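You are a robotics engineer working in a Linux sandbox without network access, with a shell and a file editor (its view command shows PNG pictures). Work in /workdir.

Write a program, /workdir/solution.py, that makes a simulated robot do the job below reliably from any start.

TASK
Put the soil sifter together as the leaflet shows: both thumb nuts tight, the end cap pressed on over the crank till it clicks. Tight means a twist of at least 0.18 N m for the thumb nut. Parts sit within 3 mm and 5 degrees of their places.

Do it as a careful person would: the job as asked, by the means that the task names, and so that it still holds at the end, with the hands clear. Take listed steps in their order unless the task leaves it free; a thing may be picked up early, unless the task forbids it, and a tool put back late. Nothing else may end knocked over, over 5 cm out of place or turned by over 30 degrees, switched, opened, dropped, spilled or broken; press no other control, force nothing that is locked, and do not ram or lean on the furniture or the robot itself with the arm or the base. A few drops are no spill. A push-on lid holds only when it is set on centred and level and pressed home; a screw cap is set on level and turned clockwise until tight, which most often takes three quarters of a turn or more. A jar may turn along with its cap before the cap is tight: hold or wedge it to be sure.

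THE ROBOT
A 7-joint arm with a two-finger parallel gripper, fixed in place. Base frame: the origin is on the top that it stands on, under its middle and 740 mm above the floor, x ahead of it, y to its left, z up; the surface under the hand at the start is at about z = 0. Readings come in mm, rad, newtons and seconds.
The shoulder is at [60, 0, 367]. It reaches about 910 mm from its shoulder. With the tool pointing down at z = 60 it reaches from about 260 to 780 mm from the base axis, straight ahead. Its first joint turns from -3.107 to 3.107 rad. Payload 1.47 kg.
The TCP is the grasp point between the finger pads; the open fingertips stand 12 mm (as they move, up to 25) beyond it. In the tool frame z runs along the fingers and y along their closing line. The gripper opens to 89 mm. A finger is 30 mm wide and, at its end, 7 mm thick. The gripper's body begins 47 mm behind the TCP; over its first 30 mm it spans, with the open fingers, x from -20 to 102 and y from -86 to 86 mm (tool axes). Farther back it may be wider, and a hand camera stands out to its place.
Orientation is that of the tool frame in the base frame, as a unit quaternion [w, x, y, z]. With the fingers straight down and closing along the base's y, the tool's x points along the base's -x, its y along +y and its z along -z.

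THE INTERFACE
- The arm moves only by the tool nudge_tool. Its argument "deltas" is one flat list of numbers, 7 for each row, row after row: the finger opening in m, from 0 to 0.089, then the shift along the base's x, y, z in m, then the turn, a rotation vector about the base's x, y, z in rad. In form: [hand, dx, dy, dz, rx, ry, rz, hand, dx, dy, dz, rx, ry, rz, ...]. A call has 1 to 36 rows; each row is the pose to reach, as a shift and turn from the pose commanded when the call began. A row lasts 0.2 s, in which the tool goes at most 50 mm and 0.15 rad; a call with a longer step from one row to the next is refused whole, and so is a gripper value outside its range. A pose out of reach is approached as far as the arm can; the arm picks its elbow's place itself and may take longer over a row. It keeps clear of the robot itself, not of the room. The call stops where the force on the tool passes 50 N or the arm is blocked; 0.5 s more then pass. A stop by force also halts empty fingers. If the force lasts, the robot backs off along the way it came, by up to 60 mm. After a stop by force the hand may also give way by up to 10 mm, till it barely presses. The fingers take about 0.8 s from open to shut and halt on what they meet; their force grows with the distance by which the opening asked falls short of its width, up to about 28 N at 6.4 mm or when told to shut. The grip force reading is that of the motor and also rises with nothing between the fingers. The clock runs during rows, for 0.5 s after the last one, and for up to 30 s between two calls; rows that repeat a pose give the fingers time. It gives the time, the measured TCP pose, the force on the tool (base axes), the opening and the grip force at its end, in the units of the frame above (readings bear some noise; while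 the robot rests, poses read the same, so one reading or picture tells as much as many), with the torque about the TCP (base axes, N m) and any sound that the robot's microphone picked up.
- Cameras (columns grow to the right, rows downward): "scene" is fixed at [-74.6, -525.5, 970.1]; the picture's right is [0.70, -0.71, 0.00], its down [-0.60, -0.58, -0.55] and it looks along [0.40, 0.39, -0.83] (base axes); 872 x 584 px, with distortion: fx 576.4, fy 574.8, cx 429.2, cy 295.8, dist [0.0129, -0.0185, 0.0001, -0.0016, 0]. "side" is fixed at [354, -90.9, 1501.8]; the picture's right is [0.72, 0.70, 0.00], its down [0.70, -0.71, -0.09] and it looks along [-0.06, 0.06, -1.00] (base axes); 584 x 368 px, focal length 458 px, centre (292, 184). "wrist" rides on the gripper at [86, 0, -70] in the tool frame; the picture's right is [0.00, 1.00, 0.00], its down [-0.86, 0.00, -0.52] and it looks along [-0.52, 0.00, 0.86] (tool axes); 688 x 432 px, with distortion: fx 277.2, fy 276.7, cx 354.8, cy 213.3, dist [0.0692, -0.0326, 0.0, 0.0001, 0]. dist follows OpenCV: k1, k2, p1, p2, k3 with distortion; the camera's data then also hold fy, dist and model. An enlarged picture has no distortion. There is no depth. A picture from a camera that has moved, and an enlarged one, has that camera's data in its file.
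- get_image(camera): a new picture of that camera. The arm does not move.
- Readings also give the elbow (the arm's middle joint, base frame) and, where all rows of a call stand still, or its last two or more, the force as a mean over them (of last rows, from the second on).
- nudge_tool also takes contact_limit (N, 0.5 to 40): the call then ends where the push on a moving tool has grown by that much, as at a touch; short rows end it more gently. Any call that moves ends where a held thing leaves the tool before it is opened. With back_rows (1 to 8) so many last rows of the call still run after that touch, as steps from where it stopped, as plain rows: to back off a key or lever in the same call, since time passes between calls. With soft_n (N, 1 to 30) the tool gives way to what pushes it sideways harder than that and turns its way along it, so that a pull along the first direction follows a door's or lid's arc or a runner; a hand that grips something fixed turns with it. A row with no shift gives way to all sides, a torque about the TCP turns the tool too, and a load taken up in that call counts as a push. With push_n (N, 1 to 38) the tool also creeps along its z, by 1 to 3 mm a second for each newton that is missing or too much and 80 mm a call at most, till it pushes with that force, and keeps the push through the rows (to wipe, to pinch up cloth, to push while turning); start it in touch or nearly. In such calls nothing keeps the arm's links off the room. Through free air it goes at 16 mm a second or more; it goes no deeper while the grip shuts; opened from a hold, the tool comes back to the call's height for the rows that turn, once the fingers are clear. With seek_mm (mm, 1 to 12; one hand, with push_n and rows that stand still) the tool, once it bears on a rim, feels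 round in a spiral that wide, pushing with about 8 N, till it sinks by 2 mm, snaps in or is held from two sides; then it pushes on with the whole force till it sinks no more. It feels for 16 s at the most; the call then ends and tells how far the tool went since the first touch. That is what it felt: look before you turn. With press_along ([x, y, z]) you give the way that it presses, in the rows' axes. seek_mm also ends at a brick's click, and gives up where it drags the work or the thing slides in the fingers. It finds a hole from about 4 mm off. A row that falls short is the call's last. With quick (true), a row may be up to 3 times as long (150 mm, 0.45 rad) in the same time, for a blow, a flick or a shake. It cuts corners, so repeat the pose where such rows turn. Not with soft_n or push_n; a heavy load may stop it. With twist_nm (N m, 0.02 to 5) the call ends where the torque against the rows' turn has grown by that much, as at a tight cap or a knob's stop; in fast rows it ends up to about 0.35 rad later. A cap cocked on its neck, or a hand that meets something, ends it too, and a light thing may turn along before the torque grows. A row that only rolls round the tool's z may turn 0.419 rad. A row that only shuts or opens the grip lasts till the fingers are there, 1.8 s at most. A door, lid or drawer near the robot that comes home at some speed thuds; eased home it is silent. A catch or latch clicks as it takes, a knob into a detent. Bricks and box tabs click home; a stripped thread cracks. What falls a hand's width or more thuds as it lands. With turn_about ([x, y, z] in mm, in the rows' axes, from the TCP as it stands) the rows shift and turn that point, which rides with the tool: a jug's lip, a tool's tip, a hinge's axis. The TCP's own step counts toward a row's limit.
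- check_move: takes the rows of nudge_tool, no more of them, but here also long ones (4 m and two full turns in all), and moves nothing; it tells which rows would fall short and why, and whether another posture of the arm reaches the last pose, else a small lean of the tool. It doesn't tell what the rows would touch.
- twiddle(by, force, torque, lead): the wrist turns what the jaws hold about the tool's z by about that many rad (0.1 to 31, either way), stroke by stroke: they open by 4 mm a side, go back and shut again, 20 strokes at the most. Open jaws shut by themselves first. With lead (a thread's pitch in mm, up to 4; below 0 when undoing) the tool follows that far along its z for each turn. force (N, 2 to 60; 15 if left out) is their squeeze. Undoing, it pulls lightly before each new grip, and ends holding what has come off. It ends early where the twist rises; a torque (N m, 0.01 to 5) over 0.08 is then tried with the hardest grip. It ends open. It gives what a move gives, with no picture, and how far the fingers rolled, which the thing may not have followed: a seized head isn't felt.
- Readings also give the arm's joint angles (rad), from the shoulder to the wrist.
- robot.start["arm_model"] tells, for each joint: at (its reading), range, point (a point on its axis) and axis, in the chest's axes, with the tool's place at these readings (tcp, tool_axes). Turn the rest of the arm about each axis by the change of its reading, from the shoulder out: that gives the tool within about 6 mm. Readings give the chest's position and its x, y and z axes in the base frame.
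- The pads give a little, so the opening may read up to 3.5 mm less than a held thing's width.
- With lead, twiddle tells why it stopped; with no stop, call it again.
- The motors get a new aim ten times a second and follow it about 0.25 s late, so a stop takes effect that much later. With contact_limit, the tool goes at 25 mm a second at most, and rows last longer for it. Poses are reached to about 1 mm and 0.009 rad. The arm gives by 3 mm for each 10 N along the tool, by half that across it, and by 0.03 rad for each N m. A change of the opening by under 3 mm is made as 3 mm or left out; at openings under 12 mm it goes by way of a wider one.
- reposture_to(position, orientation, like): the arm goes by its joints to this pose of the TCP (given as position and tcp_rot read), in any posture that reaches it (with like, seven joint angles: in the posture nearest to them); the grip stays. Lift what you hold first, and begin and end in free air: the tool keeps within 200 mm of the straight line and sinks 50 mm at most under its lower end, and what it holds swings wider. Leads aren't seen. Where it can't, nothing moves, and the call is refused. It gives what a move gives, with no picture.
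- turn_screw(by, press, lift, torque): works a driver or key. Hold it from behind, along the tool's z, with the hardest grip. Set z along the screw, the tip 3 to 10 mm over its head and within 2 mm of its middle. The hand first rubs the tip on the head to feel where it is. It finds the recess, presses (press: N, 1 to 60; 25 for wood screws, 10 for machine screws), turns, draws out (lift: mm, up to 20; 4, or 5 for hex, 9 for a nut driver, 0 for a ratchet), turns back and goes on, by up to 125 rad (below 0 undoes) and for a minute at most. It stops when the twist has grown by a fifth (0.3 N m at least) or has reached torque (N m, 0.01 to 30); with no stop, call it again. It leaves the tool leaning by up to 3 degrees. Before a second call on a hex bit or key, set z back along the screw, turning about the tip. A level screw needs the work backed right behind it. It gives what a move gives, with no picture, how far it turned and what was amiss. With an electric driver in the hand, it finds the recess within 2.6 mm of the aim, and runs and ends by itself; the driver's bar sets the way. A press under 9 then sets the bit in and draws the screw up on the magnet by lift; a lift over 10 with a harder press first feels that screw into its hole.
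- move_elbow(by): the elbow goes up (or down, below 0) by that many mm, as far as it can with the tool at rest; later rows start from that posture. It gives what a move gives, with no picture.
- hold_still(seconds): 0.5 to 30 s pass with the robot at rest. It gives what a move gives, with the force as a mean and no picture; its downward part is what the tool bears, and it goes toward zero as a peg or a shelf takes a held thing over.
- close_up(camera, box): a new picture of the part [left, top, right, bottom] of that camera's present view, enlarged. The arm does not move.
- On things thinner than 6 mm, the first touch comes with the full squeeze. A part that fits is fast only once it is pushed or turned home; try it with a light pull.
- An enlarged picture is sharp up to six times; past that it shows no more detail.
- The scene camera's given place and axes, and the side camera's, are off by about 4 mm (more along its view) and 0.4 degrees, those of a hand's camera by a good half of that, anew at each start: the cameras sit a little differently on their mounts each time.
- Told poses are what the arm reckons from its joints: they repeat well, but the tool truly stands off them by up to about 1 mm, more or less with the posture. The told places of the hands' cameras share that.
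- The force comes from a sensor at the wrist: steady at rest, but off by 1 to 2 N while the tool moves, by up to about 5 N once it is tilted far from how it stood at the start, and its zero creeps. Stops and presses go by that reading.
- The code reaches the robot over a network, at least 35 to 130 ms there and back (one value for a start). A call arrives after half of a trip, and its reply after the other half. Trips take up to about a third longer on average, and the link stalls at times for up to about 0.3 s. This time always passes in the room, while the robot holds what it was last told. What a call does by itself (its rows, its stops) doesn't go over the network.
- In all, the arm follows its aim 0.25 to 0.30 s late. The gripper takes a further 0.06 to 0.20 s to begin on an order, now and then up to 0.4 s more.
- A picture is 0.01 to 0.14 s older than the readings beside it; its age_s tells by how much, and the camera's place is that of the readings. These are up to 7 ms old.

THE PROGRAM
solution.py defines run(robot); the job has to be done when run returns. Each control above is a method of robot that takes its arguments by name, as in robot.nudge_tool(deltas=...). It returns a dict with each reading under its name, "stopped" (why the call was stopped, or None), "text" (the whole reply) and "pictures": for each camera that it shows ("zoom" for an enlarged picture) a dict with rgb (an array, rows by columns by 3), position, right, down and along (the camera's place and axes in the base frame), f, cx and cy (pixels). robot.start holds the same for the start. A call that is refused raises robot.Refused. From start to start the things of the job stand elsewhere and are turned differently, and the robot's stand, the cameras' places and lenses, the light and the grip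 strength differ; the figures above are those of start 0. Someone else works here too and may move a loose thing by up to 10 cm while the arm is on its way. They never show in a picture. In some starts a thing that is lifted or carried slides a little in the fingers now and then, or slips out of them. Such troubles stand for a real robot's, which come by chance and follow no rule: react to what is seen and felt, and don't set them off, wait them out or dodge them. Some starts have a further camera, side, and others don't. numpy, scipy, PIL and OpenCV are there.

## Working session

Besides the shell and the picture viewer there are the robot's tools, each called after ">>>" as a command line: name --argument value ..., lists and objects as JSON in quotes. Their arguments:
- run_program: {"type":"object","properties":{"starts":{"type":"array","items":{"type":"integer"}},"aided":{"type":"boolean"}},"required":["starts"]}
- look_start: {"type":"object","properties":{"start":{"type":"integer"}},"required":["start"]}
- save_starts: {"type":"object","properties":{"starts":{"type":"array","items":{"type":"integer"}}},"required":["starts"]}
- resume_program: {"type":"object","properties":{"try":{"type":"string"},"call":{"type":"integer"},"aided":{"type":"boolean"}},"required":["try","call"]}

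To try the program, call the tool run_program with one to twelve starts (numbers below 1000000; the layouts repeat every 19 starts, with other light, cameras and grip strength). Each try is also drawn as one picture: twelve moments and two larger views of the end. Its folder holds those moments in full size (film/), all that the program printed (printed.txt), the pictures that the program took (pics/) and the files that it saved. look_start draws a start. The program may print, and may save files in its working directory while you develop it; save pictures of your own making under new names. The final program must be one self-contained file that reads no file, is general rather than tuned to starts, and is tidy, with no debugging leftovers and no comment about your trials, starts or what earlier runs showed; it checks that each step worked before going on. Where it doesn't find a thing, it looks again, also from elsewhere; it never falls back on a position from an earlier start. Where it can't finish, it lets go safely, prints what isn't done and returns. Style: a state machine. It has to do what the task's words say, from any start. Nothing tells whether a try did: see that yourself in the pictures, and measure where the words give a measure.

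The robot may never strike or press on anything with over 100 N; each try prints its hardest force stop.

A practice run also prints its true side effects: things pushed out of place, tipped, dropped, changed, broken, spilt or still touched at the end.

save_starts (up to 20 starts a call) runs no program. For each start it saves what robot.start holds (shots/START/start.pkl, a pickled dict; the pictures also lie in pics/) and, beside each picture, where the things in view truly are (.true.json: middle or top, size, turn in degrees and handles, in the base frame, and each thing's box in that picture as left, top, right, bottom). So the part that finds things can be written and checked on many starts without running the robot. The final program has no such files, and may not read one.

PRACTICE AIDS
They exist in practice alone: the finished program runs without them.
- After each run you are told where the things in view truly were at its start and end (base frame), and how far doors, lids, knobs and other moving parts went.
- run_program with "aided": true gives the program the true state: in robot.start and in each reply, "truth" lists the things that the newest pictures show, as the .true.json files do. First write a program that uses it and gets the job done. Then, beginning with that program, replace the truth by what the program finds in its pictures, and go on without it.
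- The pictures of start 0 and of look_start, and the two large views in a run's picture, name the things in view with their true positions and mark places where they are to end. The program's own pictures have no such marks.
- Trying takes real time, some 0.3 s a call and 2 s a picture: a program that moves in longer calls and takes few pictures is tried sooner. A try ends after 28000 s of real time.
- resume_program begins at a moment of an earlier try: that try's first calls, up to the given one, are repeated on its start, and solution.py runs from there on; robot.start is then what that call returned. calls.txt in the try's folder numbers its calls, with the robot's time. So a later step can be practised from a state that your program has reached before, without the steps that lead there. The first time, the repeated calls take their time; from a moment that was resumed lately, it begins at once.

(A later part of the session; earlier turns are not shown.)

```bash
        """Screws the nut down stroke by stroke, until the twist is well over what counts as tight."""
        arm, width = self.arm, self.grasp.width
        planner = self.bench.planner(width + LET_GO, self.part)
        nut = self.held()[:3, 3]
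        upright = pose(about_z(heading(arm.tool[:3, 0])) @ DOWN, nut + (3 + fingertip(width)) * Z)
        ends = []
        for sign in (1, -1):
            steps = [upright @ spin(sign * count * PI / 6) for count in range(1, 6 - sum(ends))]
            clear = list(itertools.takewhile(lambda tool: planner.hand_gap(tool) > 1.5 and planner.reaches(arm.q, [tool]), steps))
            ends.append(len(clear))
        angle, stroke, turned, zero = ends[0] * PI / 6, sum(ends) * PI / 6, 0.0, arm.torque[2]
        if not stroke:
            raise Setback("there is no room to turn the nut")
        arm.nudge((0, 0, -0.4), (0, 0, -angle), turn_about=(nut - arm.tool[:3, 3]).tolist(), twist_nm=0.2)
        turned += angle
        while turned < 9 * 2 * PI:
            arm.set_grip(width + LET_GO)
            arm.go(shift(z=-THREAD_PITCH * min(turned / (2 * PI), 6)) @ upright @ spin(-ends[1] * PI / 6), quick=True)
            zero, begin = arm.torque[2], heading(arm.tool[:3, 0])
            arm.set_grip(0)
            if abs(arm.opening - width + 1) > 2.5:
                raise Setback("the nut is not on its stud")
            arm.nudge((0, 0, -THREAD_PITCH * stroke / (2 * PI)), (0, 0, -stroke), twist_nm=0.2)
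            turned += (begin - heading(arm.tool[:3, 0]) + 0.2) % (2 * PI) - 0.2
            if arm.stopped and self.twist(zero) > 0.1:
                for _ in range(6):
                    if self.twist(zero) > TIGHT + 0.1:
                        break
                    arm.nudge(roll=(0, 0, -0.06))
                if self.twist(zero) > TIGHT + 0.03:
                    return self.release
        self.let_go(LIFT * Z)
        self.part.somewhere(nut, 15)
        raise Setback("the nut does not get tight")

    def press(self):
        """Pushes the cap down, giving way to the sides, until it clicks."""
        arm = self.arm
        arm.nudge((0, 0, 1.5), rest=2)
        zero, top = arm.force, arm.tool[2, 3]
        for _ in range(24):
            push = arm.force - zero
            if push[2] > 40:
                break
            arm.nudge((0.12 * push[0], 0.12 * push[1], -0.8), rest=2)
            if "snap" in arm.heard or "click" in arm.heard:
                arm.nudge((0, 0, 0.28 * (arm.force - zero)[2]), pace=2)
                return self.release
        arm.nudge((0, 0, 0.3 * (arm.force - zero)[2]), pace=2)
        raise Setback("the cap does not click")

    def release(self):
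        part = self.part
        part.sits = inverse(self.bench.stand) @ levelled(self.held())
        part.sits[2, 3], part.near = part.seat[2, 3], self.held()[:3, 3]
        self.let_go((part.hover + 45 - part.seat[2, 3]) * Z)
        return self.check

    def seated(self, part, views, free):
        if self.scout.track_sitting(part, views, Shape(), free) < 0.4:
            return False
        return norm(part.sits[:3, 3] - part.seat[:3, 3]) < 3 and tilt(part.sits) < 0.12

    def check(self):
        """Makes sure that the part sits in its place, if need be from other sides."""
        bench, scout, part = self.bench, self.scout, self.part
        self.arm.set_grip(FULL_OPENING if bench.planner(FULL_OPENING).hand_gap(self.arm.tool) > 10 else self.arm.grip)
        view = self.eye.shoot(apply(bench.stand, STAND.middle + 40 * Z), STAND.radius)
        if not scout.track_stand(view, Shape()):
            scout.refind_stand()
        middle = apply(bench.stand @ part.seat, part.kind.middle)
        if not self.seated(part, [self.eye.shoot(middle, part.kind.radius + 15)], 0.3):
            if not self.seated(part, scout.look(middle, part.kind.radius + 20, 2, part), 3):
                part.somewhere(middle, 15)
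                raise Setback(f"the {part.kind.name} does not sit in its place")
        part.done = True
        return self.choose

    def recover(self):
        """Gets the hand free after a setback, and decides how to go on."""
        arm, part = self.arm, self.part
        if part is None:
            return self.survey if self.surveys < 3 else self.give_up
        part.setbacks += 1
        if self.grasp is not None and (arm.opening < self.grasp.width - 5 or "left the tool" in arm.stopped):
            part.somewhere(apply(self.held(), part.kind.middle) * (1, 1, 0) + 20 * Z, 100)
            self.grasp = None
        if self.grasp is None:
            arm.set_grip(max(arm.grip, arm.opening + LET_GO))
        self.withdraw()
        if part.setbacks > MOST_SETBACKS:
            return self.give_up
        if self.grasp is None:
            return self.choose
        return self.insert if self.grasp.direct and part.setbacks % 2 else self.set_down

    def give_up(self):
        if self.grasp is not None:
            try:
                self.set_down()
            except Setback:
                if self.grasp is not None:
                    self.arm.nudge((0, 0, -self.arm.tool[2, 3]), contact_limit=4)
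                    self.let_go(LIFT * Z)
        left = [part.kind.name for part in self.bench.parts if not part.done]
        print(f"Not done: {', '.join(left)} ({self.trouble}).")
        return None

    def finish(self):
        self.arm.nudge((0, 0, 50))
        print("The sifter is put together: both nuts are tight and the cap has clicked on.")
        return None


def run(robot):
    job = Job(robot)
    state = job.survey
    while state is not None:
        try:
            state = state()
        except (Setback, robot.Refused) as setback:
            job.trouble = str(setback)
            state = job.recover
E
cat > dev/spy.py <<'E'


# ======== development only
def _install():
    import pickle, time, traceback, sys
    np.set_printoptions(precision=2, suppress=True, linewidth=200)
    G = globals()
    NAMES = {'sifter stand': STAND, 'sifter drum': DRUM, 'blue mesh': MESH, 'red paddle': PADDLE, 'green bridge': BRIDGE, 'crank': CRANK, 'thumb nut': NUT, 'yellow end cap': CAP}
    MIDS = {STAND: (0, 0, 68), DRUM: (0, 0, 26), MESH: (0, 0, 10), PADDLE: (0, 0, 43), BRIDGE: (0, 0, 5), CRANK: (28, 0, 24), NUT: (0, 0, 8), CAP: (0, 0, 8)}
    S = dict(t=0, truth=[], n=0, depth=0, pics=0, job=None, calls=0)
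    out = open('log.txt', 'w')
    def say(*a):
        print(f"[{S['t']:6.1f} #{S['calls']}]", *a, file=out, flush=True)
    G['say'] = say
    class Spy:
        def __init__(s, r): s.r = r; s.start = r.start; s.Refused = r.Refused
        def __getattr__(s, k):
            def f(**a):
                try: r = getattr(s.r, k)(**a)
                except s.Refused as e:
                    say('   REFUSED', k, str(e)[:200]); raise
                S['t'] = r['t']; S['calls'] += 1
                if k == 'close_up': S['truth'] = r.get('truth', []); S['pics'] += 1
                if k == 'nudge_tool' and (r['stopped'] or r.get('heard') or S.get('verbose')):
                    say('     nudge', np.array(a['deltas'][-6:-3]) * 1000, np.array(a['deltas'][-3:]), 'pos', r['position'], 'F', r['ft_force'], 'Tz', r['wrist_torque'][2], 'open', r['opening'], (r['stopped'] or '')[:40], r.get('heard', ''))
                elif r.get('stopped') or r.get('heard'): say('     ', k, r['position'], r['stopped'], r.get('heard', ''))
                if k == 'nudge_tool' and 'out of reach' in r['text']: say('     SHORT', r['text'][:200])
                return r
            return f
    def kind_of(shape):
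        return next((k for k in MIDS if k.shape is shape), None)
    def versus(kind, P):
        c = apply(P, MIDS[kind]); ts = [t for t in S['truth'] if NAMES.get(t['name']) is kind]
        txt = f"at {c.round(1)} yaw {math.degrees(heading(P[:3,0])):.1f} tilt {math.degrees(tilt(P)):.1f}"
        if ts:
            t = min(ts, key=lambda t: norm(c - t['centre'])); txt += f" | err {(c - t['centre']).round(1)} true yaw {t['yaw']} tilt {t['tilt']}"
        return txt
    def draw(tag, views, shapes, others=None):
        for v in views:
            im = v.rgb[:, :, ::-1].copy()
            for sh in shapes:
                for u, w in v.project(v.outline(sh, others or Shape(), 500)[0]): cv2.circle(im, (int(u * 16), int(w * 16)), 12, (255, 0, 255), -1, cv2.LINE_AA, 4)
            S['n'] += 1; cv2.putText(im, f"{S['n']} {tag}", (4, 16), 0, 0.55, (0, 255, 255), 1, cv2.LINE_AA)
            cv2.imwrite(f"v{S['n']:03d}.jpg", im, [1, 85])
        return S['n']
    def wrap_fn(owner, name, after):
        f = G[name] if owner is None else getattr(owner, name)
        def g(*a, **k):
            t0 = time.process_time(); S['depth'] += 1
            try: r = f(*a, **k)
            finally: S['depth'] -= 1
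            after(r, time.process_time() - t0, *a, **k); return r
        G.__setitem__(name, g) if owner is None else setattr(owner, name, g)
    def a_locate(r, dt, kind, views, tries, others=None):
        n = draw(f'{kind.name} {r[1]:.2f}', views if len(views) < 4 else [], [kind.shape.moved(r[0])], others)
        say(f'  locate {kind.name} v{n} score {r[1]:.2f} {dt:.1f}s', versus(kind, r[0]))
    def a_fit(r, dt, shape, place, views, *a, **k):
        S['last'] = r; S.setdefault('fits', []).append(r)
        kind = kind_of(shape)
        if S['depth'] == 0 and kind is not None:
            n = draw(f'{kind.name} {r[1]:.2f}', views, [shape.moved(r[0])], a[2] if len(a) > 2 else None)
            say(f'  fit {kind.name} v{n} score {r[1]:.2f} moved {(r[0][:3,3]-place[:3,3]).round(1)}', versus(kind, r[0]))
    wrap_fn(None, 'fit', a_fit); wrap_fn(None, 'locate', a_locate)
    wrap_fn(None, 'guesses', lambda r, dt, kind, views, cast, middle, half, *a: say(f'  guess {kind.name} half {half:.0f} contrast {r[0][0]:.2f} at {apply(r[0][1], kind.middle).round(0)} {dt:.1f}s'))
    f0 = Job.regard_load
    def regard(self, view):
        before = self.grasp.tool.copy(); S['depth'] += 1; S['fits'] = []
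        try: return f0(self, view)
        finally:
            S['depth'] -= 1; P = view.tool @ inverse(self.grasp.tool); d = inverse(self.grasp.tool) @ before
            sc = max(r[1] for r in S['fits']); n = draw(f'held {sc:.2f}', [view], [self.part.kind.shape.moved(P)])
            say(f"  held v{n} score {S['fits'][0][1]:.2f}/{sc:.2f} slid {apply(d, (0,0,16)).round(1) - (0,0,16)} {np.degrees(turn_vector(d[:3,:3])).round(1)}", versus(self.part.kind, P))
    Job.regard_load = regard
    f1 = Job.twist
    def twist(self, zero):
        r = f1(self, zero); say(f'  twist {r:.2f}'); return r
    Job.twist = twist
    f2 = Job.feel_down
    def feel(self, aim, beyond):
        try: return f2(self, aim, beyond)
        finally: say('  felt down: off', (self.held()[:3, 3] - aim[:3, 3]).round(1))
    Job.feel_down = feel
    f3 = Holds.grasps
    def grasps(self):
        t0 = time.process_time()
        for g, slide in f3(self):
            T = self.part.place @ g.tool
            say(f'  grasp direct {g.direct} w {g.width} open {g.opening} lean {math.degrees(angle_between(T[:3,2],-Z)):.0f} cam {T[:3,0].round(2)} at {T[:3,3].round(0)} slide {slide} {time.process_time()-t0:.1f}s')
            yield g, slide
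    Holds.grasps = grasps
    f4 = Arm.travel
    def travel(self, planner, goal, visits=()):
        t0 = time.process_time(); r = f4(self, planner, goal, visits)
        if not r or time.process_time() - t0 > 3: say(f'  travel {r} to {goal[:3,3].round(0)} {time.process_time()-t0:.1f}s')
        return r
    Arm.travel = travel
    for name in 'survey take_stock find pick set_down insert tighten press release check recover give_up finish review press_again'.split():
        if hasattr(Job, name):
            def mk(f, name):
                def g(self):
                    say(name.upper(), self.part.kind.name if self.part else '', 'q', self.arm.q.round(1)); S['job'] = self; S['verbose'] = name in ('press',)
                    try: r = f(self)
                    except Setback as e:
                        say('SETBACK', e); print(f"{S['t']:.0f} setback:", e); raise
                    if name == 'check': say('  sits', (self.part.sits[:3, 3] - self.part.seat[:3, 3]).round(1), f'tilt {math.degrees(tilt(self.part.sits)):.1f}')
                    return r
                return g
            setattr(Job, name, mk(getattr(Job, name), name))
    run0 = run
    def run1(robot):
        try: run0(Spy(robot))
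        except Exception:
            traceback.print_exc(file=out); out.flush(); print(traceback.format_exc()[-600:])
    G['run'] = run1
_install()
E
cat > dev/mk.sh <<'E'
#!/bin/bash
# mk.sh dev|final
cd /workdir; if [ "$1" = final ]; then cat src/*.py > solution.py; else cat src/*.py dev/spy.py > solution.py; fi; python -c "import ast;ast.parse(open('solution.py').read())"; wc -l solution.py
E
dev/mk.sh dev; python -m pyflakes solution.py 2>&1 | head
```

```text
2066 solution.py
python3.13: No module named pyflakes
```

>>> run_program --starts '[9,2]' --aided true

```text
start 9: the program ran to its end; ended at 7 s after 5 calls; force stops 0; side effects: none; picture: runs/017_start9/film.png
truly, at the start (base frame, mm): sifter stand middle [341.0, 81.0, 68.0], turned 158.0 degrees; sifter drum middle [238.0, 342.0, 35.0], turned -90.0 degrees; blue mesh middle [392.0, 476.0, 19.0], turned -90.0 degrees; red paddle middle [435.0, -192.0, 52.0], turned 166.0 degrees; green bridge middle [176.0, -210.0, 26.0], turned -89.0 degrees; crank middle [403.0, -309.0, 33.0], turned 116.0 degrees; thumb nut middle [291.0, -131.0, 17.0], turned 159.0 degrees; thumb nut middle [315.0, -288.0, 17.0], turned 49.0 degrees; yellow end cap middle [298.0, -221.0, 17.0], turned -142.0 degrees; sifter leaflet middle [590.0, 80.0, 133.0], turned -90.0 degrees; right sifter parts board middle [296.0, -207.0, 19.0], turned -89.0 degrees
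truly, at the end (base frame, mm): sifter stand middle [341.0, 81.0, 68.0], turned 158.0 degrees; sifter drum middle [238.0, 342.0, 35.0], turned -90.0 degrees; blue mesh middle [392.0, 476.0, 19.0], turned -90.0 degrees; red paddle middle [435.0, -192.0, 52.0], turned 166.0 degrees; green bridge middle [176.0, -210.0, 26.0], turned -89.0 degrees; crank middle [403.0, -309.0, 33.0], turned 116.0 degrees; thumb nut middle [291.0, -131.0, 17.0], turned 159.0 degrees; thumb nut middle [315.0, -288.0, 17.0], turned 49.0 degrees; yellow end cap middle [298.0, -221.0, 17.0], turned -142.0 degrees
eep(Planner([box((-3000, 3000), (-3000, 3000), (0, 300))]) if bench.leaflet is None else bench.planner(FULL_OPENING))
  File "solution.py", line 1262, in sweep
    views.append(self.eye.shoot())
                 ~~~~~~~~~~~~~~^^
  File "solution.py", line 1002, in shoot
    picture = self.robot.close_up(camera="wrist", box=np.r_[middle - half, middle + half].tolist())["pictures"]["zoom"]
              ~~~~~~~~~~~~~~~~~~~^^^^^^^^^^^^^^^^^^^^^^^^^^^^^^^^^^^^^^^^^^^^^^^^^^^^^^^^^^^^^^^^^^
  File "solution.py", line 1973, in f
    S['t'] = r['t']; S['calls'] += 1
             ~^^^^^
KeyError: 't'

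start 2: the program ran to its end; ended at 7 s after 5 calls; force stops 0; side effects: none; picture: runs/017_start2/film.png
truly, at the start (base frame, mm): sifter stand middle [289.0, 89.0, 68.0], turned 81.0 degrees; sifter drum middle [218.0, 341.0, 35.0], turned -91.0 degrees; blue mesh middle [399.0, 413.0, 19.0], turned -97.0 degrees; red paddle middle [289.0, -136.0, 52.0], turned -180.0 degrees; green bridge middle [190.0, -238.0, 26.0], turned -92.0 degrees; crank middle [370.0, -382.0, 30.0], turned 138.0 degrees; thumb nut middle [332.0, -253.0, 17.0], turned -33.0 degrees; thumb nut middle [383.0, -203.0, 17.0], turned 10.0 degrees; yellow end cap middle [447.0, -239.0, 17.0], turned 102.0 degrees; sifter leaflet middle [590.0, 80.0, 133.0], turned -90.0 degrees; left sifter parts board middle [291.0, 401.0, 5.0], turned -91.0 degrees
truly, at the end (base frame, mm): sifter stand middle [289.0, 89.0, 68.0], turned 81.0 degrees; sifter drum middle [218.0, 341.0, 35.0], turned -91.0 degrees; blue mesh middle [399.0, 413.0, 19.0], turned -97.0 degrees; red paddle middle [289.0, -136.0, 52.0], turned -180.0 degrees; green bridge middle [190.0, -238.0, 26.0], turned -92.0 degrees; crank middle [370.0, -382.0, 30.0], turned 138.0 degrees; thumb nut middle [332.0, -253.0, 17.0], turned -33.0 degrees; thumb nut middle [383.0, -203.0, 17.0], turned 10.0 degrees; yellow end cap middle [447.0, -239.0, 17.0], turned 102.0 degrees
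eep(Planner([box((-3000, 3000), (-3000, 3000), (0, 300))]) if bench.leaflet is None else bench.planner(FULL_OPENING))
  File "solution.py", line 1262, in sweep
    views.append(self.eye.shoot())
                 ~~~~~~~~~~~~~~^^
  File "solution.py", line 1002, in shoot
    picture = self.robot.close_up(camera="wrist", box=np.r_[middle - half, middle + half].tolist())["pictures"]["zoom"]
              ~~~~~~~~~~~~~~~~~~~^^^^^^^^^^^^^^^^^^^^^^^^^^^^^^^^^^^^^^^^^^^^^^^^^^^^^^^^^^^^^^^^^^
  File "solution.py", line 1973, in f
    S['t'] = r['t']; S['calls'] += 1
             ~^^^^^
KeyError: 't'
```

```bash
cd /workdir; sed -i "s/S\['t'\] = r\['t'\]; S/S['t'] = r.get('t', S['t']); S/" dev/spy.py; dev/mk.sh dev
```

```text
2066 solution.py
```

>>> run_program --starts '[9]' --aided true

```text
start 9: the program ran to its end; ended at 4520 s after 3954 calls; force stops 0; side effects: cs nut0 is still touched; picture: runs/018_start9/film.png
truly, at the start (base frame, mm): sifter stand middle [341.0, 81.0, 68.0], turned 158.0 degrees; sifter drum middle [238.0, 342.0, 35.0], turned -90.0 degrees; blue mesh middle [392.0, 476.0, 19.0], turned -90.0 degrees; red paddle middle [435.0, -192.0, 52.0], turned 166.0 degrees; green bridge middle [176.0, -210.0, 26.0], turned -89.0 degrees; crank middle [403.0, -309.0, 33.0], turned 116.0 degrees; thumb nut middle [291.0, -131.0, 17.0], turned 159.0 degrees; thumb nut middle [315.0, -288.0, 17.0], turned 49.0 degrees; yellow end cap middle [298.0, -221.0, 17.0], turned -142.0 degrees; sifter leaflet middle [590.0, 80.0, 133.0], turned -90.0 degrees; right sifter parts board middle [296.0, -207.0, 19.0], turned -89.0 degrees
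truly, at the end (base frame, mm): sifter stand middle [331.0, 79.0, 70.0], turned 161.0 degrees; sifter drum middle [332.0, 78.0, 86.0], turned -139.0 degrees; blue mesh middle [332.0, 78.0, 83.0], turned -74.0 degrees; red paddle middle [333.0, 79.0, 123.0], turned -19.0 degrees; green bridge middle [333.0, 79.0, 125.0], turned -19.0 degrees; crank middle [403.0, -309.0, 33.0], turned 116.0 degrees; thumb nut middle [244.0, 110.0, 140.0], turned 34.0 degrees; thumb nut middle [315.0, -288.0, 17.0], turned 49.0 degrees; yellow end cap middle [298.0, -221.0, 17.0], turned -142.0 degrees; left sifter parts board middle [310.0, 404.0, 5.0], turned -90.0 degrees; sifter leaflet middle [590.0, 80.0, 133.0], turned -90.0 degrees; right sifter parts board middle [296.0, -207.0, 19.0], turned -89.0 degrees
4481 setback: the nut does not get tight
4518 setback: met something while lifting the thumb nut
y", line 1434, in cheapest_first
    cost += surcharge(item)
            ~~~~~~~~~^^^^^^
  File "solution.py", line 1586, in effort
    down = self.touchdown(grasp, *entry)
  File "solution.py", line 1570, in touchdown
    place = pose(swing(self.landing(grasp.tool[None], grasp.width)[1][0], Z)) @ shift(*-self.kind.middle)
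                       ~~~~~~~~~~~~^^^^^^^^^^^^^^^^^^^^^^^^^^^^^^^
  File "solution.py", line 1517, in landing
    goals = [(kind.rests[0], 0, kind.wobble), (tool_up, 14, 0)]
                                ^^^^^^^^^^^
AttributeError: 'Kind' object has no attribute 'wobble'
```

```bash
cd /workdir; head -150 runs/018_start9/log.txt | cut -c1-210; grep -n "sites" src/e_parts.py | head -5
```

```text
[   0.0 #0] SURVEY  q [ 1.6 -0.6 -1.2  2.3 -0.6  1.2 -2.4]
[  21.5 #20]   guess stand half 700 contrast 0.72 at [340.  80.  68.] 1.7s
[  21.5 #20]   locate stand v0 score 0.78 0.9s at [341.9  81.2  68.7] yaw 157.6 tilt 0.2 | err [0.9 0.2 0.7] true yaw 158.0 tilt 0
[  21.5 #20]   guess board half 620 contrast 0.81 at [ 297. -209.    4.] 0.5s
[  21.5 #20]   guess board half 620 contrast 0.62 at [312. 406.   4.] 0.5s
[  21.5 #20]   guess drum half 775 contrast 0.43 at [236. 344.  31.] 0.7s
[  21.5 #20]   guess mesh half 771 contrast 0.74 at [393. 478.  15.] 0.3s
[  21.5 #20]   guess paddle half 775 contrast 0.67 at [ 436. -191.   48.] 3.3s
[  21.5 #20]   guess bridge half 790 contrast 0.74 at [ 174. -214.   20.] 1.4s
[  21.5 #20]   guess thumb nut half 743 contrast 0.79 at [ 293. -132.   20.] 3.9s
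[  21.5 #20]   guess thumb nut half 743 contrast 0.78 at [ 316. -289.   20.] 3.9s
[  21.5 #20]   guess crank half 759 contrast 0.67 at [ 391. -319.   26.] 5.6s
[  21.5 #20]   guess end cap half 741 contrast 0.88 at [ 298. -223.   15.] 2.9s
[  57.4 #29]   guess stand half 260 contrast 0.60 at [340.  81.  68.] 0.4s
[  57.4 #29]   locate stand v3 score 0.74 0.6s at [340.6  80.8  69.3] yaw 157.8 tilt 0.1 | err [-0.4 -0.2  1.3] true yaw 158.0 tilt 0
[  57.4 #29]   guess board half 620 contrast 0.80 at [ 296. -209.    4.] 0.5s
[  57.4 #29]   guess board half 620 contrast 0.61 at [311. 406.   4.] 0.5s
[  57.4 #29] TAKE_STOCK  q [-0.2 -0.3  0.1  2.6  0.   0.9  0.9]
[  67.0 #35]   guess drum half 141 contrast 0.43 at [238. 342.  35.] 0.5s
[  67.0 #35]   locate drum v5 score 0.81 0.6s at [237.6 342.8  34.6] yaw 30.1 tilt 0.2 | err [-0.4  0.8 -0.4] true yaw -90.0 tilt 0
[  73.8 #41]   guess mesh half 132 contrast 0.81 at [391. 477.  10.] 0.1s
[  73.8 #41]   locate mesh v7 score 0.96 0.2s at [391.4 476.7  19. ] yaw -5.7 tilt 0.1 | err [-0.6  0.7  0. ] true yaw -90.0 tilt 0
[  83.2 #48]   guess paddle half 141 contrast 0.73 at [ 434. -192.   43.] 2.0s
[  83.2 #48]   locate paddle v9 score 0.70 0.3s at [ 434.5 -191.7   51.1] yaw 166.0 tilt 0.0 | err [-0.5  0.3 -0.9] true yaw 166.0 tilt 0
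[  91.8 #54]   guess thumb nut half 77 contrast 0.81 at [ 292. -132.   22.] 1.6s
[  91.8 #54]   locate thumb nut v11 score 0.89 1.3s at [ 290.2 -131.    16.2] yaw -6.2 tilt 0.1 | err [-0.8 -0.  -0.8] true yaw 159.0 tilt 0
[ 101.3 #60]   guess end cap half 73 contrast 0.85 at [ 297. -220.   17.] 1.1s
[ 101.3 #60]   locate end cap v13 score 0.94 0.9s at [ 297.5 -220.8   16.3] yaw 2.6 tilt 0.1 | err [-0.5  0.2 -0.7] true yaw -142.0 tilt 0
[ 110.8 #66]   guess crank half 107 contrast 0.78 at [ 382. -312.   42.] 3.0s
[ 110.8 #66]   locate crank v15 score 0.75 1.5s at [ 402.6 -309.3   32.3] yaw 116.5 tilt 0.1 | err [-0.4 -0.3 -0.7] true yaw 116.0 tilt 0
[ 121.9 #72]   guess thumb nut half 77 contrast 0.80 at [ 314. -286.   22.] 1.5s
[ 121.9 #72]   locate thumb nut v17 score 0.87 1.3s at [ 314.8 -287.6   15.9] yaw 154.2 tilt 0.2 | err [-0.2  0.4 -1.1] true yaw 49.0 tilt 0
[ 130.7 #78]   guess bridge half 170 contrast 0.80 at [ 174. -209.   26.] 1.3s
[ 130.7 #78]   locate bridge v19 score 0.91 0.2s at [ 175.  -209.6   25.1] yaw 91.3 tilt 0.6 | err [-1.   0.4 -0.9] true yaw -89.0 tilt 0
[ 130.7 #78] PICK drum q [-1.1 -0.1 -0.1  2.7 -0.   0.6  0.2]
[ 130.7 #78]   grasp direct True w 12 open 38.0 lean 0 cam [-0.71  0.71  0.  ] at [238. 343.  50.] slide [0. 0. 0.] 0.4s
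[ 141.1 #83]   fit drum v20 score 0.73 moved [-0.8 -0.   0.1] at [236.6 342.9  34.8] yaw 30.0 tilt 0.3 | err [-1.4  0.9 -0.2] true yaw -90.0 tilt 0
[ 151.6 #89] INSERT drum q [ 0.7  0.2  0.4  2.6 -0.2  0.4 -1.1]
[ 154.4 #92]   held v21 score 0.73/0.74 slid [ 0.1  0.2 -0.2] [ 0. -0. -0.] at [340.3  80.4 213.2] yaw -22.3 tilt 0.4 | err [-0.7  1.4  0.2] true yaw -142.0 tilt 1
[ 154.4 #92]   fit stand v22 score 0.78 moved [-0.4  0.3 -0.8] at [340.7  81.3  67.2] yaw 157.7 tilt 0.0 | err [-0.3  0.3 -0.8] true yaw 158.0 tilt 0
[ 158.1 #95]   held v23 score 0.77/0.77 slid [ 0.1  0.1 -0.1] [0.1 0.  0.1] at [340.3  80.7 176.9] yaw -22.4 tilt 0.2 | err [-0.7  0.7 -0.1] true yaw -142.0 tilt 0
[ 158.1 #95]   fit stand v24 score 0.79 moved [-0.1 -0.1 -0.8] at [340.6  81.   67.2] yaw 157.8 tilt 0.1 | err [-0.4  0.  -0.8] true yaw 158.0 tilt 0
[ 169.4 #99]      nudge [ 0.    0.   -7.44] [0. 0. 0.] pos [341.9, 80.4, 98.4] F [-0.7, 0.4, -1.9] Tz -0.01 open 12.0 stopped in row 3: the force on the tool  
[ 169.4 #99]   felt down: off [0.3 0.  0.5]
[ 169.4 #99] RELEASE drum q [-0.1  0.   0.3  2.9 -0.   0.2 -1.2]
[ 174.3 #102] CHECK drum q [ 0.  -0.5  0.3  2.8  0.2  0.9 -1.3]
[ 176.9 #105]   fit stand v25 score 0.80 moved [ 0.3  0.2 -0.9] at [340.8  81.3  67.1] yaw 157.8 tilt 0.1 | err [-0.2  0.3 -0.9] true yaw 158.0 tilt 0
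[ 178.1 #107]   fit drum v26 score 0.74 moved [ 0.6 -0.4  0.1] at [341.4  80.4  83.1] yaw -22.4 tilt 0.4 | err [-0.6  1.4 -0.9] true yaw -142.0 tilt 0
[ 178.1 #107]   sits [-1.  -0.   0.1] tilt 0.5
[ 178.1 #107] PICK mesh q [ 0.  -0.5  0.3  2.8  0.2  0.9 -1.3]
[ 178.1 #107]   grasp direct True w 24 open 50.0 lean 0 cam [0.58 0.81 0.  ] at [391. 477.  40.] slide [0. 0. 0.] 0.6s
[ 187.7 #114]   fit mesh v27 score 0.95 moved [ 0.   0.5 -0.1] at [391.4 477.2  18.9] yaw -5.4 tilt 0.0 | err [-0.6  1.2 -0.1] true yaw -90.0 tilt 0
[ 197.2 #120] INSERT mesh q [ 1.6  0.9 -0.8  1.7  0.7  0.9 -0.5]
[ 200.9 #123]   held v28 score 0.78/0.78 slid [ 0.   0.2 -0.2] [ 0.1 -0.2 -0.1] at [341.   80.8 195.9] yaw 8.1 tilt 0.0 | err [-1.   0.8 -0.1] true yaw -77.0 tilt 0
[ 200.9 #123]   fit stand v29 score 0.72 moved [-0.1  0.2 -0.4] at [340.7  81.4  67.6] yaw 157.7 tilt 0.2 | err [-0.3  0.4 -0.4] true yaw 158.0 tilt 0
[ 200.9 #123]   fit drum v30 score 0.60 moved [-0.1 -0.1  0. ] at [341.3  80.6  83.7] yaw -22.2 tilt 0.7 | err [-0.7  1.6 -0.3] true yaw -142.0 tilt 0
[ 204.1 #126]   held v31 score 0.82/0.82 slid [-0.  0.  0.] [ 0.   0.1 -0.4] at [340.8  80.5 161.5] yaw 8.0 tilt 0.1 | err [-1.2  1.5  0.5] true yaw -77.0 tilt 0
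[ 204.1 #126]   fit stand v32 score 0.73 moved [-0.3 -0.  -0.7] at [340.5  81.5  67.3] yaw 157.7 tilt 0.1 | err [-0.5  0.5 -0.7] true yaw 158.0 tilt 0
[ 204.1 #126]   fit drum v33 score 0.61 moved [ 0.  -0.   0.1] at [341.1  80.6  83.4] yaw -22.3 tilt 0.6 | err [-0.9  1.6 -0.6] true yaw -142.0 tilt 0
[ 213.8 #129]      nudge [  0.     0.   -84.24] [0. 0. 0.] pos [342.0, 80.3, 102.2] F [-0.6, -0.1, 0.4] Tz 0.01 open 24.0 stopped in row 34: the force on the tool 
[ 213.8 #129]   felt down: off [-0.1 -0.3  0.6]
[ 213.8 #129] RELEASE mesh q [ 0.8  0.  -0.6  2.9  0.   0.3 -0.9]
[ 218.5 #132] CHECK mesh q [ 0.7 -0.5 -0.4  2.8 -0.3  0.8 -0.7]
[ 220.9 #135]   fit stand v34 score 0.76 moved [ 0.2 -0.  -0.8] at [340.7  81.5  67.2] yaw 157.7 tilt 0.1 | err [-0.3  0.5 -0.8] true yaw 158.0 tilt 0
[ 222.1 #137]   fit mesh v35 score 0.80 moved [ 0.  -0.3  0.4] at [341.2  80.3  80.5] yaw 7.5 tilt 0.4 | err [-0.8  1.3 -0.5] true yaw -77.0 tilt 0
[ 222.1 #137]   sits [-0.9  1.   0.4] tilt 0.5
[ 222.1 #137] PICK paddle q [ 0.7 -0.5 -0.4  2.8 -0.3  0.8 -0.7]
[ 222.1 #137]   grasp direct True w 9 open 35.0 lean 0 cam [-0.24 -0.97  0.  ] at [ 434. -192.   93.] slide [0. 0. 0.] 0.1s
[ 228.1 #141]   fit paddle v36 score 0.71 moved [ 0.1 -0.5  0.1] at [ 434.7 -192.2   51.2] yaw 165.9 tilt 0.1 | err [-0.3 -0.2 -0.8] true yaw 166.0 tilt 0
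[ 237.5 #147] INSERT paddle q [-0.5  0.1  0.   2.4 -0.   0.6  1.3]
[ 244.2 #150]   held v37 score 0.71/0.71 slid [ 0.1 -0.1 -0.7] [-0.4  0.2 -0.5] at [340.7  81.5 229.8] yaw -21.9 tilt 0.6 | err [-0.3  0.5 -0.2] true yaw -22.0 tilt 0
[ 244.2 #150]   fit stand v38 score 0.76 moved [ 0.2 -0.2 -0.8] at [340.8  81.3  67.2] yaw 157.8 tilt 0.1 | err [-0.2  0.3 -0.8] true yaw 158.0 tilt 0
[ 244.2 #150]   fit drum v39 score 0.74 moved [0.1 0.3 0.1] at [341.4  80.5  83.4] yaw -22.2 tilt 0.3 | err [-0.6  0.5 -0.6] true yaw -142.0 tilt 0
[ 247.7 #153]   held v40 score 0.70/0.70 slid [ 0.5 -0.  -0.6] [-0.  -0.1 -0.1] at [341.8  80.8 194.7] yaw -22.3 tilt 0.2 | err [-0.2  1.8  0.7] true yaw -23.0 tilt 1
[ 247.7 #153]   fit stand v41 score 0.75 moved [-0.2 -0.3 -0.8] at [340.7  81.1  67.2] yaw 157.8 tilt 0.1 | err [-0.3  0.1 -0.8] true yaw 158.0 tilt 0
[ 247.7 #153]   fit drum v42 score 0.73 moved [ 0.4  0.4 -0.1] at [341.6  80.7  83.4] yaw -22.2 tilt 0.4 | err [-0.4  0.7 -0.6] true yaw -142.0 tilt 0
[ 257.1 #156]      nudge [  0.     0.   -77.49] [0. 0. 0.] pos [342.6, 80.0, 162.6] F [-0.3, -0.1, 0.6] Tz -0.01 open 8.7 stopped in row 31: the force on the tool 
[ 257.1 #156]   felt down: off [ 0.2 -0.1  1.1]
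[ 257.1 #156] RELEASE paddle q [ 0.5 -0.3 -0.2  2.9 -0.1  0.6 -0.8]
[ 261.7 #159] CHECK paddle q [ 0.5 -0.6 -0.2  2.7 -0.1  1.  -0.8]
[ 264.2 #162]   fit stand v43 score 0.78 moved [-0.   0.5 -0.7] at [340.6  81.3  67.3] yaw 157.8 tilt 0.1 | err [-0.4  0.3 -0.7] true yaw 158.0 tilt 0
[ 265.4 #164]   fit paddle v44 score 0.69 moved [-0.4 -0.4  0.1] at [341.1  80.3 120.3] yaw -22.8 tilt 0.2 | err [-0.9  0.3 -0.7] true yaw -23.0 tilt 0
[ 265.4 #164]   sits [-0.9  0.6  0.1] tilt 0.2
[ 265.4 #164] PICK bridge q [ 0.5 -0.6 -0.2  2.7 -0.1  1.  -0.8]
[ 265.4 #164]   grasp direct True w 28 open 54.0 lean 1 cam [ 0.02 -1.   -0.  ] at [ 175. -210.   42.] slide [0. 0. 0.] 0.1s
[ 271.5 #168]   fit bridge v45 score 0.97 moved [ 0.5 -0.   0.2] at [ 175.5 -209.6   25.3] yaw 91.3 tilt 0.6 | err [-0.5  0.4 -0.7] true yaw -89.0 tilt 0
[ 281.0 #174] INSERT bridge q [-0.1 -0.4 -1.3  3.  -1.   0.5  1.2]
[ 284.2 #177]   held v46 score 0.70/0.72 slid [-0.1 -0.   0. ] [-0.1  0.2 -0.1] at [340.   81.  220.9] yaw 157.8 tilt 0.2 | err [-1.  -0.  -1.1] true yaw -22.0 tilt 1
[ 284.2 #177]   fit stand v47 score 0.73 moved [ 0.4 -0.7 -0.6] at [341.1  80.8  67.4] yaw 157.9 tilt 0.0 | err [ 0.1 -0.2 -0.6] true yaw 158.0 tilt 0
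[ 284.2 #177]   fit paddle v48 score 0.00 moved [0. 0. 0.] at [341.6  79.8 120.5] yaw -22.7 tilt 0.1 | err [-0.4 -0.2 -0.5] true yaw -23.0 tilt 0
[ 287.6 #180]   held v49 score 0.78/0.78 slid [ 0.  -0.  -0.3] [-0.1 -0.4  0. ] at [341.4  79.8 186.8] yaw 157.8 tilt 0.2 | err [-0.6  0.8 -0.2] true yaw -22.0 tilt 1
[ 287.6 #180]   fit stand v50 score 0.73 moved [ 0.1  0.7 -0.5] at [341.2  81.5  67.5] yaw 157.6 tilt 0.0 | err [ 0.2  0.5 -0.5] true yaw 158.0 tilt 0
[ 287.6 #180]   fit paddle v51 score 0.00 moved [0. 0. 0.] at [341.7  80.6 120.6] yaw -22.9 tilt 0.1 | err [-0.3  0.6 -0.4] true yaw -23.0 tilt 0
[ 293.6 #183]   felt down: off [-0.6  0.3  0.1]
[ 298.9 #186]      nudge [  0.     0.   -28.05] [0. 0. 0.] pos [341.0, 81.0, 139.6] F [-0.1, -0.4, -0.2] Tz -0.05 open 27.9 stopped in row 12: the force on the tool 
[ 298.9 #186]   felt down: off [-0.5 -0.1  0.1]
[ 298.9 #186] RELEASE bridge q [ 0.6 -0.2 -0.3  2.9 -0.1  0.4  0.8]
[ 303.3 #189] CHECK bridge q [ 0.5 -0.5 -0.2  2.8 -0.2  0.9  0.8]
[ 305.6 #192]   fit stand v52 score 0.70 moved [-0.  -0.3 -0.3] at [341.1  81.2  67.7] yaw 157.6 tilt 0.1 | err [ 0.1  0.2 -0.3] true yaw 158.0 tilt 0
[ 306.8 #194]   fit bridge v53 score 0.83 moved [0.2 0.2 0.1] at [340.7  81.3 122.8] yaw 157.3 tilt 0.4 | err [-0.3  0.3 -0.2] true yaw -23.0 tilt 0
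[ 306.8 #194]   sits [0.4 0.  0.1] tilt 0.4
[ 306.8 #194] PICK thumb nut q [ 0.5 -0.5 -0.2  2.8 -0.2  0.9  0.8]
[ 306.8 #194]   grasp direct True w 29 open 55.0 lean 0 cam [-0.36 -0.93 -0.  ] at [ 290. -131.   35.] slide [0. 0. 0.] 1.2s
[ 312.4 #198]   fit thumb nut v54 score 0.89 moved [ 0.2 -0.3  0. ] at [ 290.4 -131.3   16.2] yaw -6.2 tilt 0.2 | err [-0.6 -0.3 -0.8] true yaw 159.0 tilt 0
[ 321.8 #204] INSERT thumb nut q [ 0.1 -0.1 -0.7  3.  -0.3  0.3  1.6]
[ 332.5 #210]   held v55 score 0.76/0.76 slid [ 0.3 -0.4 -0.7] [-0.1  0.2 -0.2] at [253.  116.7 201.5] yaw -112.5 tilt 0.1 | err [-1.   0.7 -0.5] true yaw 52.0 tilt 0
[ 332.5 #210]   fit stand v56 score 0.78 moved [ 0.2 -0.2 -0.6] at [341.4  81.   67.4] yaw 157.7 tilt 0.0 | err [ 0.4  0.  -0.6] true yaw 158.0 tilt 0
[ 335.8 #213]   held v57 score 0.79/0.79 slid [ 0.2 -0.  -0.2] [ 0.  -0.1  0.2] at [254.2 117.5 165.2] yaw -112.2 tilt 0.4 | err [-1.8  0.5 -0.8] true yaw 53.0 tilt 0
[ 335.8 #213]   fit stand v58 score 0.58 moved [-0.3 -0.1 -0.8] at [341.   80.9  67.2] yaw 157.3 tilt 0.0 | err [ 0.  -0.1 -0.8] true yaw 158.0 tilt 0
[ 340.8 #216]      nudge [  0.     0.   -25.93] [0. 0. 0.] pos [254.5, 116.0, 161.1] F [-0.4, -0.5, 0.7] Tz -0.03 open 28.8 stopped in row 11: the force on the tool 
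[ 340.8 #216]   felt down: off [-0.8 -0.6  0. ]
[ 340.8 #216] TIGHTEN thumb nut q [ 1.5 -1.1 -1.2  3.  -1.2  1.2 -1.1]
[ 542.2 #289]      nudge [ 0.    0.   -0.42] [ 0.    0.   -2.09] pos [253.3, 116.7, 153.9] F [-0.4, 0.4, -0.3] Tz -0.2 open 28.8 stopped in row 16: the torque grew by th 
[ 546.5 #293]   twist -0.01
[ 553.7 #297]      nudge [ 0.    0.   -0.42] [ 0.    0.   -2.09] pos [253.7, 116.4, 153.5] F [0.5, 0.1, 0.0] Tz -0.17 open 28.8 stopped in row 3: the torque grew by the 
[ 558.0 #301]   twist 0.05
[ 562.4 #305]      nudge [ 0.    0.   -0.42] [ 0.    0.   -2.09] pos [254.1, 117.0, 154.7] F [0.5, 1.1, -0.1] Tz -0.38 open 27.9 stopped in row 2: the torque grew by the 
[ 566.7 #309]   twist 0.04
[ 570.6 #313]      nudge [ 0.    0.   -0.42] [ 0.    0.   -2.09] pos [253.7, 116.4, 154.4] F [0.0, -0.3, 0.3] Tz -0.36 open 27.9 stopped in row 2: the torque grew by the 
[ 574.9 #317]   twist -0.04
[ 579.0 #321]      nudge [ 0.    0.   -0.42] [ 0.    0.   -2.09] pos [253.8, 116.5, 154.2] F [-0.3, 1.4, -0.2] Tz -0.16 open 27.9 stopped in row 2: the torque grew by the 
[ 583.2 #325]   twist -0.13
[ 587.4 #329]      nudge [ 0.    0.   -0.42] [ 0.    0.   -2.09] pos [253.9, 116.4, 154.0] F [-0.3, 1.3, 0.5] Tz -0.22 open 27.9 stopped in row 2: the torque grew by the 
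[ 591.6 #333]   twist -0.09
[ 596.3 #337]      nudge [ 0.    0.   -0.42] [ 0.    0.   -2.09] pos [253.9, 116.5, 153.8] F [-0.5, 0.8, 0.2] Tz -0.34 open 27.9 stopped in row 2: the torque grew by the 
[ 600.6 #341]   twist -0.16
[ 604.7 #345]      nudge [ 0.    0.   -0.42] [ 0.    0.   -2.09] pos [253.9, 116.4, 154.7] F [-0.2, 0.1, 0.0] Tz -0.36 open 27.9 stopped in row 2: the torque grew by the 
[ 609.0 #349]   twist -0.16
[ 613.1 #353]      nudge [ 0.    0.   -0.42] [ 0.    0.   -2.09] pos [254.0, 116.6, 154.6] F [-0.8, -1.1, 0.5] Tz -0.28 open 27.9 stopped in row 2: the torque grew by the 
[ 617.4 #357]   twist -0.09
[ 621.5 #361]      nudge [ 0.    0.   -0.42] [ 0.    0.   -2.09] pos [254.1, 116.8, 154.4] F [0.2, 0.5, 0.3] Tz -0.38 open 27.9 stopped in row 2: the torque grew by the 
[ 625.8 #365]   twist -0.07
[ 630.3 #369]      nudge [ 0.    0.   -0.42] [ 0.    0.   -2.09] pos [253.5, 116.2, 154.1] F [-0.5, -0.2, 0.2] Tz -0.4 open 27.9 stopped in row 2: the torque grew by the 
[ 634.6 #373]   twist -0.02
[ 638.7 #377]      nudge [ 0.    0.   -0.42] [ 0.    0.   -2.09] pos [253.5, 116.2, 153.9] F [-1.1, 0.2, 0.6] Tz -0.41 open 27.9 stopped in row 2: the torque grew by the 
[ 643.0 #381]   twist -0.15
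[ 647.6 #385]      nudge [ 0.    0.   -0.42] [ 0.    0.   -2.09] pos [253.7, 116.4, 153.7] F [-0.4, 0.8, 0.3] Tz -0.34 open 27.9 stopped in row 2: the torque grew by the 
[ 651.9 #389]   twist -0.02
[ 656.5 #393]      nudge [ 0.    0.   -0.42] [ 0.    0.   -2.09] pos [253.8, 116.4, 154.7] F [-1.0, 0.6, 0.7] Tz -0.4 open 27.9 stopped in row 2: the torque grew by the 
[ 660.8 #397]   twist -0.13
[ 664.9 #401]      nudge [ 0.    0.   -0.42] [ 0.    0.   -2.09] pos [253.8, 116.5, 154.6] F [-0.3, -0.2, -0.1] Tz -0.4 open 27.9 stopped in row 2: the torque grew by the 
[ 669.2 #405]   twist -0.14
[ 673.3 #409]      nudge [ 0.    0.   -0.42] [ 0.    0.   -2.09] pos [253.9, 116.5, 154.5] F [0.0, 0.2, 0.4] Tz -0.4 open 27.9 stopped in row 2: the torque grew by the 
[ 677.5 #413]   twist -0.04
[ 682.4 #417]      nudge [ 0.    0.   -0.42] [ 0.    0.   -2.09] pos [253.9, 116.6, 154.4] F [-1.0, -0.9, 1.0] Tz -0.4 open 27.9 stopped in row 2: the torque grew by the 
[ 686.7 #421]   twist -0.02
[ 690.8 #425]      nudge [ 0.    0.   -0.42] [ 0.    0.   -2.09] pos [253.9, 116.4, 154.0] F [-0.2, 0.5, 0.0] Tz -0.37 open 27.9 stopped in row 2: the torque grew by the 
[ 695.1 #429]   twist -0.11
[ 699.4 #433]      nudge [ 0.    0.   -0.42] [ 0.    0.   -2.09] pos [253.9, 116.4, 154.1] F [-0.2, 0.7, 0.3] Tz -0.28 open 27.9 stopped in row 2: the torque grew by the 
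[ 703.7 #437]   twist -0.06
26:    def __init__(self, name, colour, shape, solids, folds, mark=None, rests=(Z,), sites=(), wobble=0.0):
28:        self.mark, self.rests, self.sites, self.seat = mark or shape, [unit(up) for up in rests], sites, wobble
55:    return Kind("drum", "steel", shape, solids, 3, lathe([(76.5, 52), (71.5, 52)], 64), sites=[Site(12, (17, 44))])
62:    return Kind("mesh", "blue", shape, solids, 0, sites=[Site(24, (7, 20))])
73:    sites = [Site(9, (60.5, 76), AROUND[::6]), Site(13, (39, 58), AROUND + 0.13), Site(25, (20, 37), AROUND + 0.13)]
```

```bash
cd /workdir; ls -la --time-style=full-iso runs/018_start9/{v001.jpg,v058.jpg,log.txt} runs/017_start9/log.txt solution.py; grep -n -i "torque\|twist" runs/010_start9/printed.txt | cut -c1-250 | head -30; sed -n 285,300p runs/018_start9/calls.txt; tail -30 runs/018_start9/log.txt | cut -c1-200
```

```text
-rw-r--r-- 1 agent agent   1080 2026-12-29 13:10:19.061973150 +0000 runs/017_start9/log.txt
-rw-r--r-- 1 agent agent 106324 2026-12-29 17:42:59.994663227 +0000 runs/018_start9/log.txt
-rw-r--r-- 1 agent agent  46276 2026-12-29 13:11:38.436864200 +0000 runs/018_start9/v001.jpg
-rw-r--r-- 1 agent agent  30795 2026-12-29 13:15:44.160152365 +0000 runs/018_start9/v058.jpg
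-rw-r--r-- 1 agent agent 103061 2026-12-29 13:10:30.109973616 +0000 solution.py
8:wrist_torque: [-0.03, -0.09, -0.01]
19:twist t 237.3 pos [253.3 116.3 155.2] F [-0.28 -0.33  0.24] T [0.07, -0.08, -0.04] open 28.8 27.9 stop None {}
20:twist t 238.5 pos [253.2 116.3 155.2] F [-0.53  0.17  0.18] T [-0.01, -0.07, 0.01] open 28.8 27.7 stop None {}
21:twist t 239.7 pos [253.2 116.3 155.2] F [-0.55  0.19  0.02] T [0.01, -0.08, 0.01] open 28.8 27.8 stop None {}
22:twist t 241.0 pos [253.2 116.3 155.2] F [-0.34 -0.1  -0.02] T [0.05, -0.03, 0.01] open 28.8 27.7 stop None {}
23:twist t 242.2 pos [253.2 116.3 155.2] F [ 0.15 -0.12  0.27] T [-0.02, -0.02, -0.02] open 28.8 27.6 stop None {}
24:twist t 243.4 pos [253.2 116.3 155.2] F [-0.1  -0.13  0.22] T [0.02, -0.02, 0.01] open 28.8 28.1 stop None {}
25:twist t 244.6 pos [253.2 116.4 155.2] F [-0.57  0.11  0.22] T [0.0, -0.06, 0.02] open 28.8 28.1 stop None {}
26:twist t 245.8 pos [253.2 116.4 155.2] F [-0.26  0.07  0.29] T [0.02, -0.03, 0.02] open 28.8 27.7 stop None {}
285 531.1 s nudge_tool
286 532.5 s nudge_tool
287 536.7 s nudge_tool
288 538.5 s nudge_tool
289 542.2 s nudge_tool
290 543.3 s hold_still
291 544.3 s hold_still
292 545.4 s hold_still
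293 546.5 s hold_still
294 547.5 s nudge_tool
295 550.9 s nudge_tool
296 552.7 s nudge_tool
297 553.7 s nudge_tool
298 554.8 s hold_still
299 555.8 s hold_still
300 556.9 s hold_still
[4517.6 #3951]      nudge [ 0.  0. 30.] [0. 0. 0.] pos [243.2, 108.6, 154.8] F [-10.5, 2.1, -2.5] Tz -0.02 open 28.8 stopped in row 3: the force on the tool  
[4517.6 #3951] SETBACK met something while lifting the thumb nut
[4517.6 #3951] RECOVER thumb nut q [ 2.2 -0.3 -1.4  2.7  2.6 -0.6 -1.6]
[4518.8 #3952]      nudge [ 0.  0. 70.] [0. 0. 0.] pos [243.8, 108.6, 157.8] F [-9.3, 1.3, -3.2] Tz -0.02 open 28.8 stopped in row 3: the force on the tool  
[4518.8 #3952] SET_DOWN thumb nut q [ 2.2 -0.3 -1.4  2.6  2.7 -0.6 -1.6]
[4519.8 #3954]   held v62 score 0.78/0.78 slid [ 0.3  0.3 -0.7] [ 0.1 -0.6 -0.5] at [243.2 109.7 139.3] yaw -41.0 tilt 1.3 | err [-0.8 -0.3 -0.7] true yaw 34.0 tilt 1
Traceback (most recent call last):
  File "solution.py", line 2062, in run1
    try: run0(Spy(robot))
         ~~~~^^^^^^^^^^^^
  File "solution.py", line 1948, in run
    state = state()
  File "solution.py", line 2053, in g
    try: r = f(self)
             ~^^^^^^
  File "solution.py", line 1771, in set_down
    for spot, side in itertools.islice(holds.touchdowns(self.grasp, arm.tool), 4):
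                      ~~~~~~~~~~~~~~~~^^^^^^^^^^^^^^^^^^^^^^^^^^^^^^^^^^^^^^^^^^^
  File "solution.py", line 1434, in cheapest_first
    cost += surcharge(item)
            ~~~~~~~~~^^^^^^
  File "solution.py", line 1586, in effort
    down = self.touchdown(grasp, *entry)
  File "solution.py", line 1570, in touchdown
    place = pose(swing(self.landing(grasp.tool[None], grasp.width)[1][0], Z)) @ shift(*-self.kind.middle)
                       ~~~~~~~~~~~~^^^^^^^^^^^^^^^^^^^^^^^^^^^^^^^
  File "solution.py", line 1517, in landing
    goals = [(kind.rests[0], 0, kind.wobble), (tool_up, 14, 0)]
                                ^^^^^^^^^^^
AttributeError: 'Kind' object has no attribute 'wobble'
```

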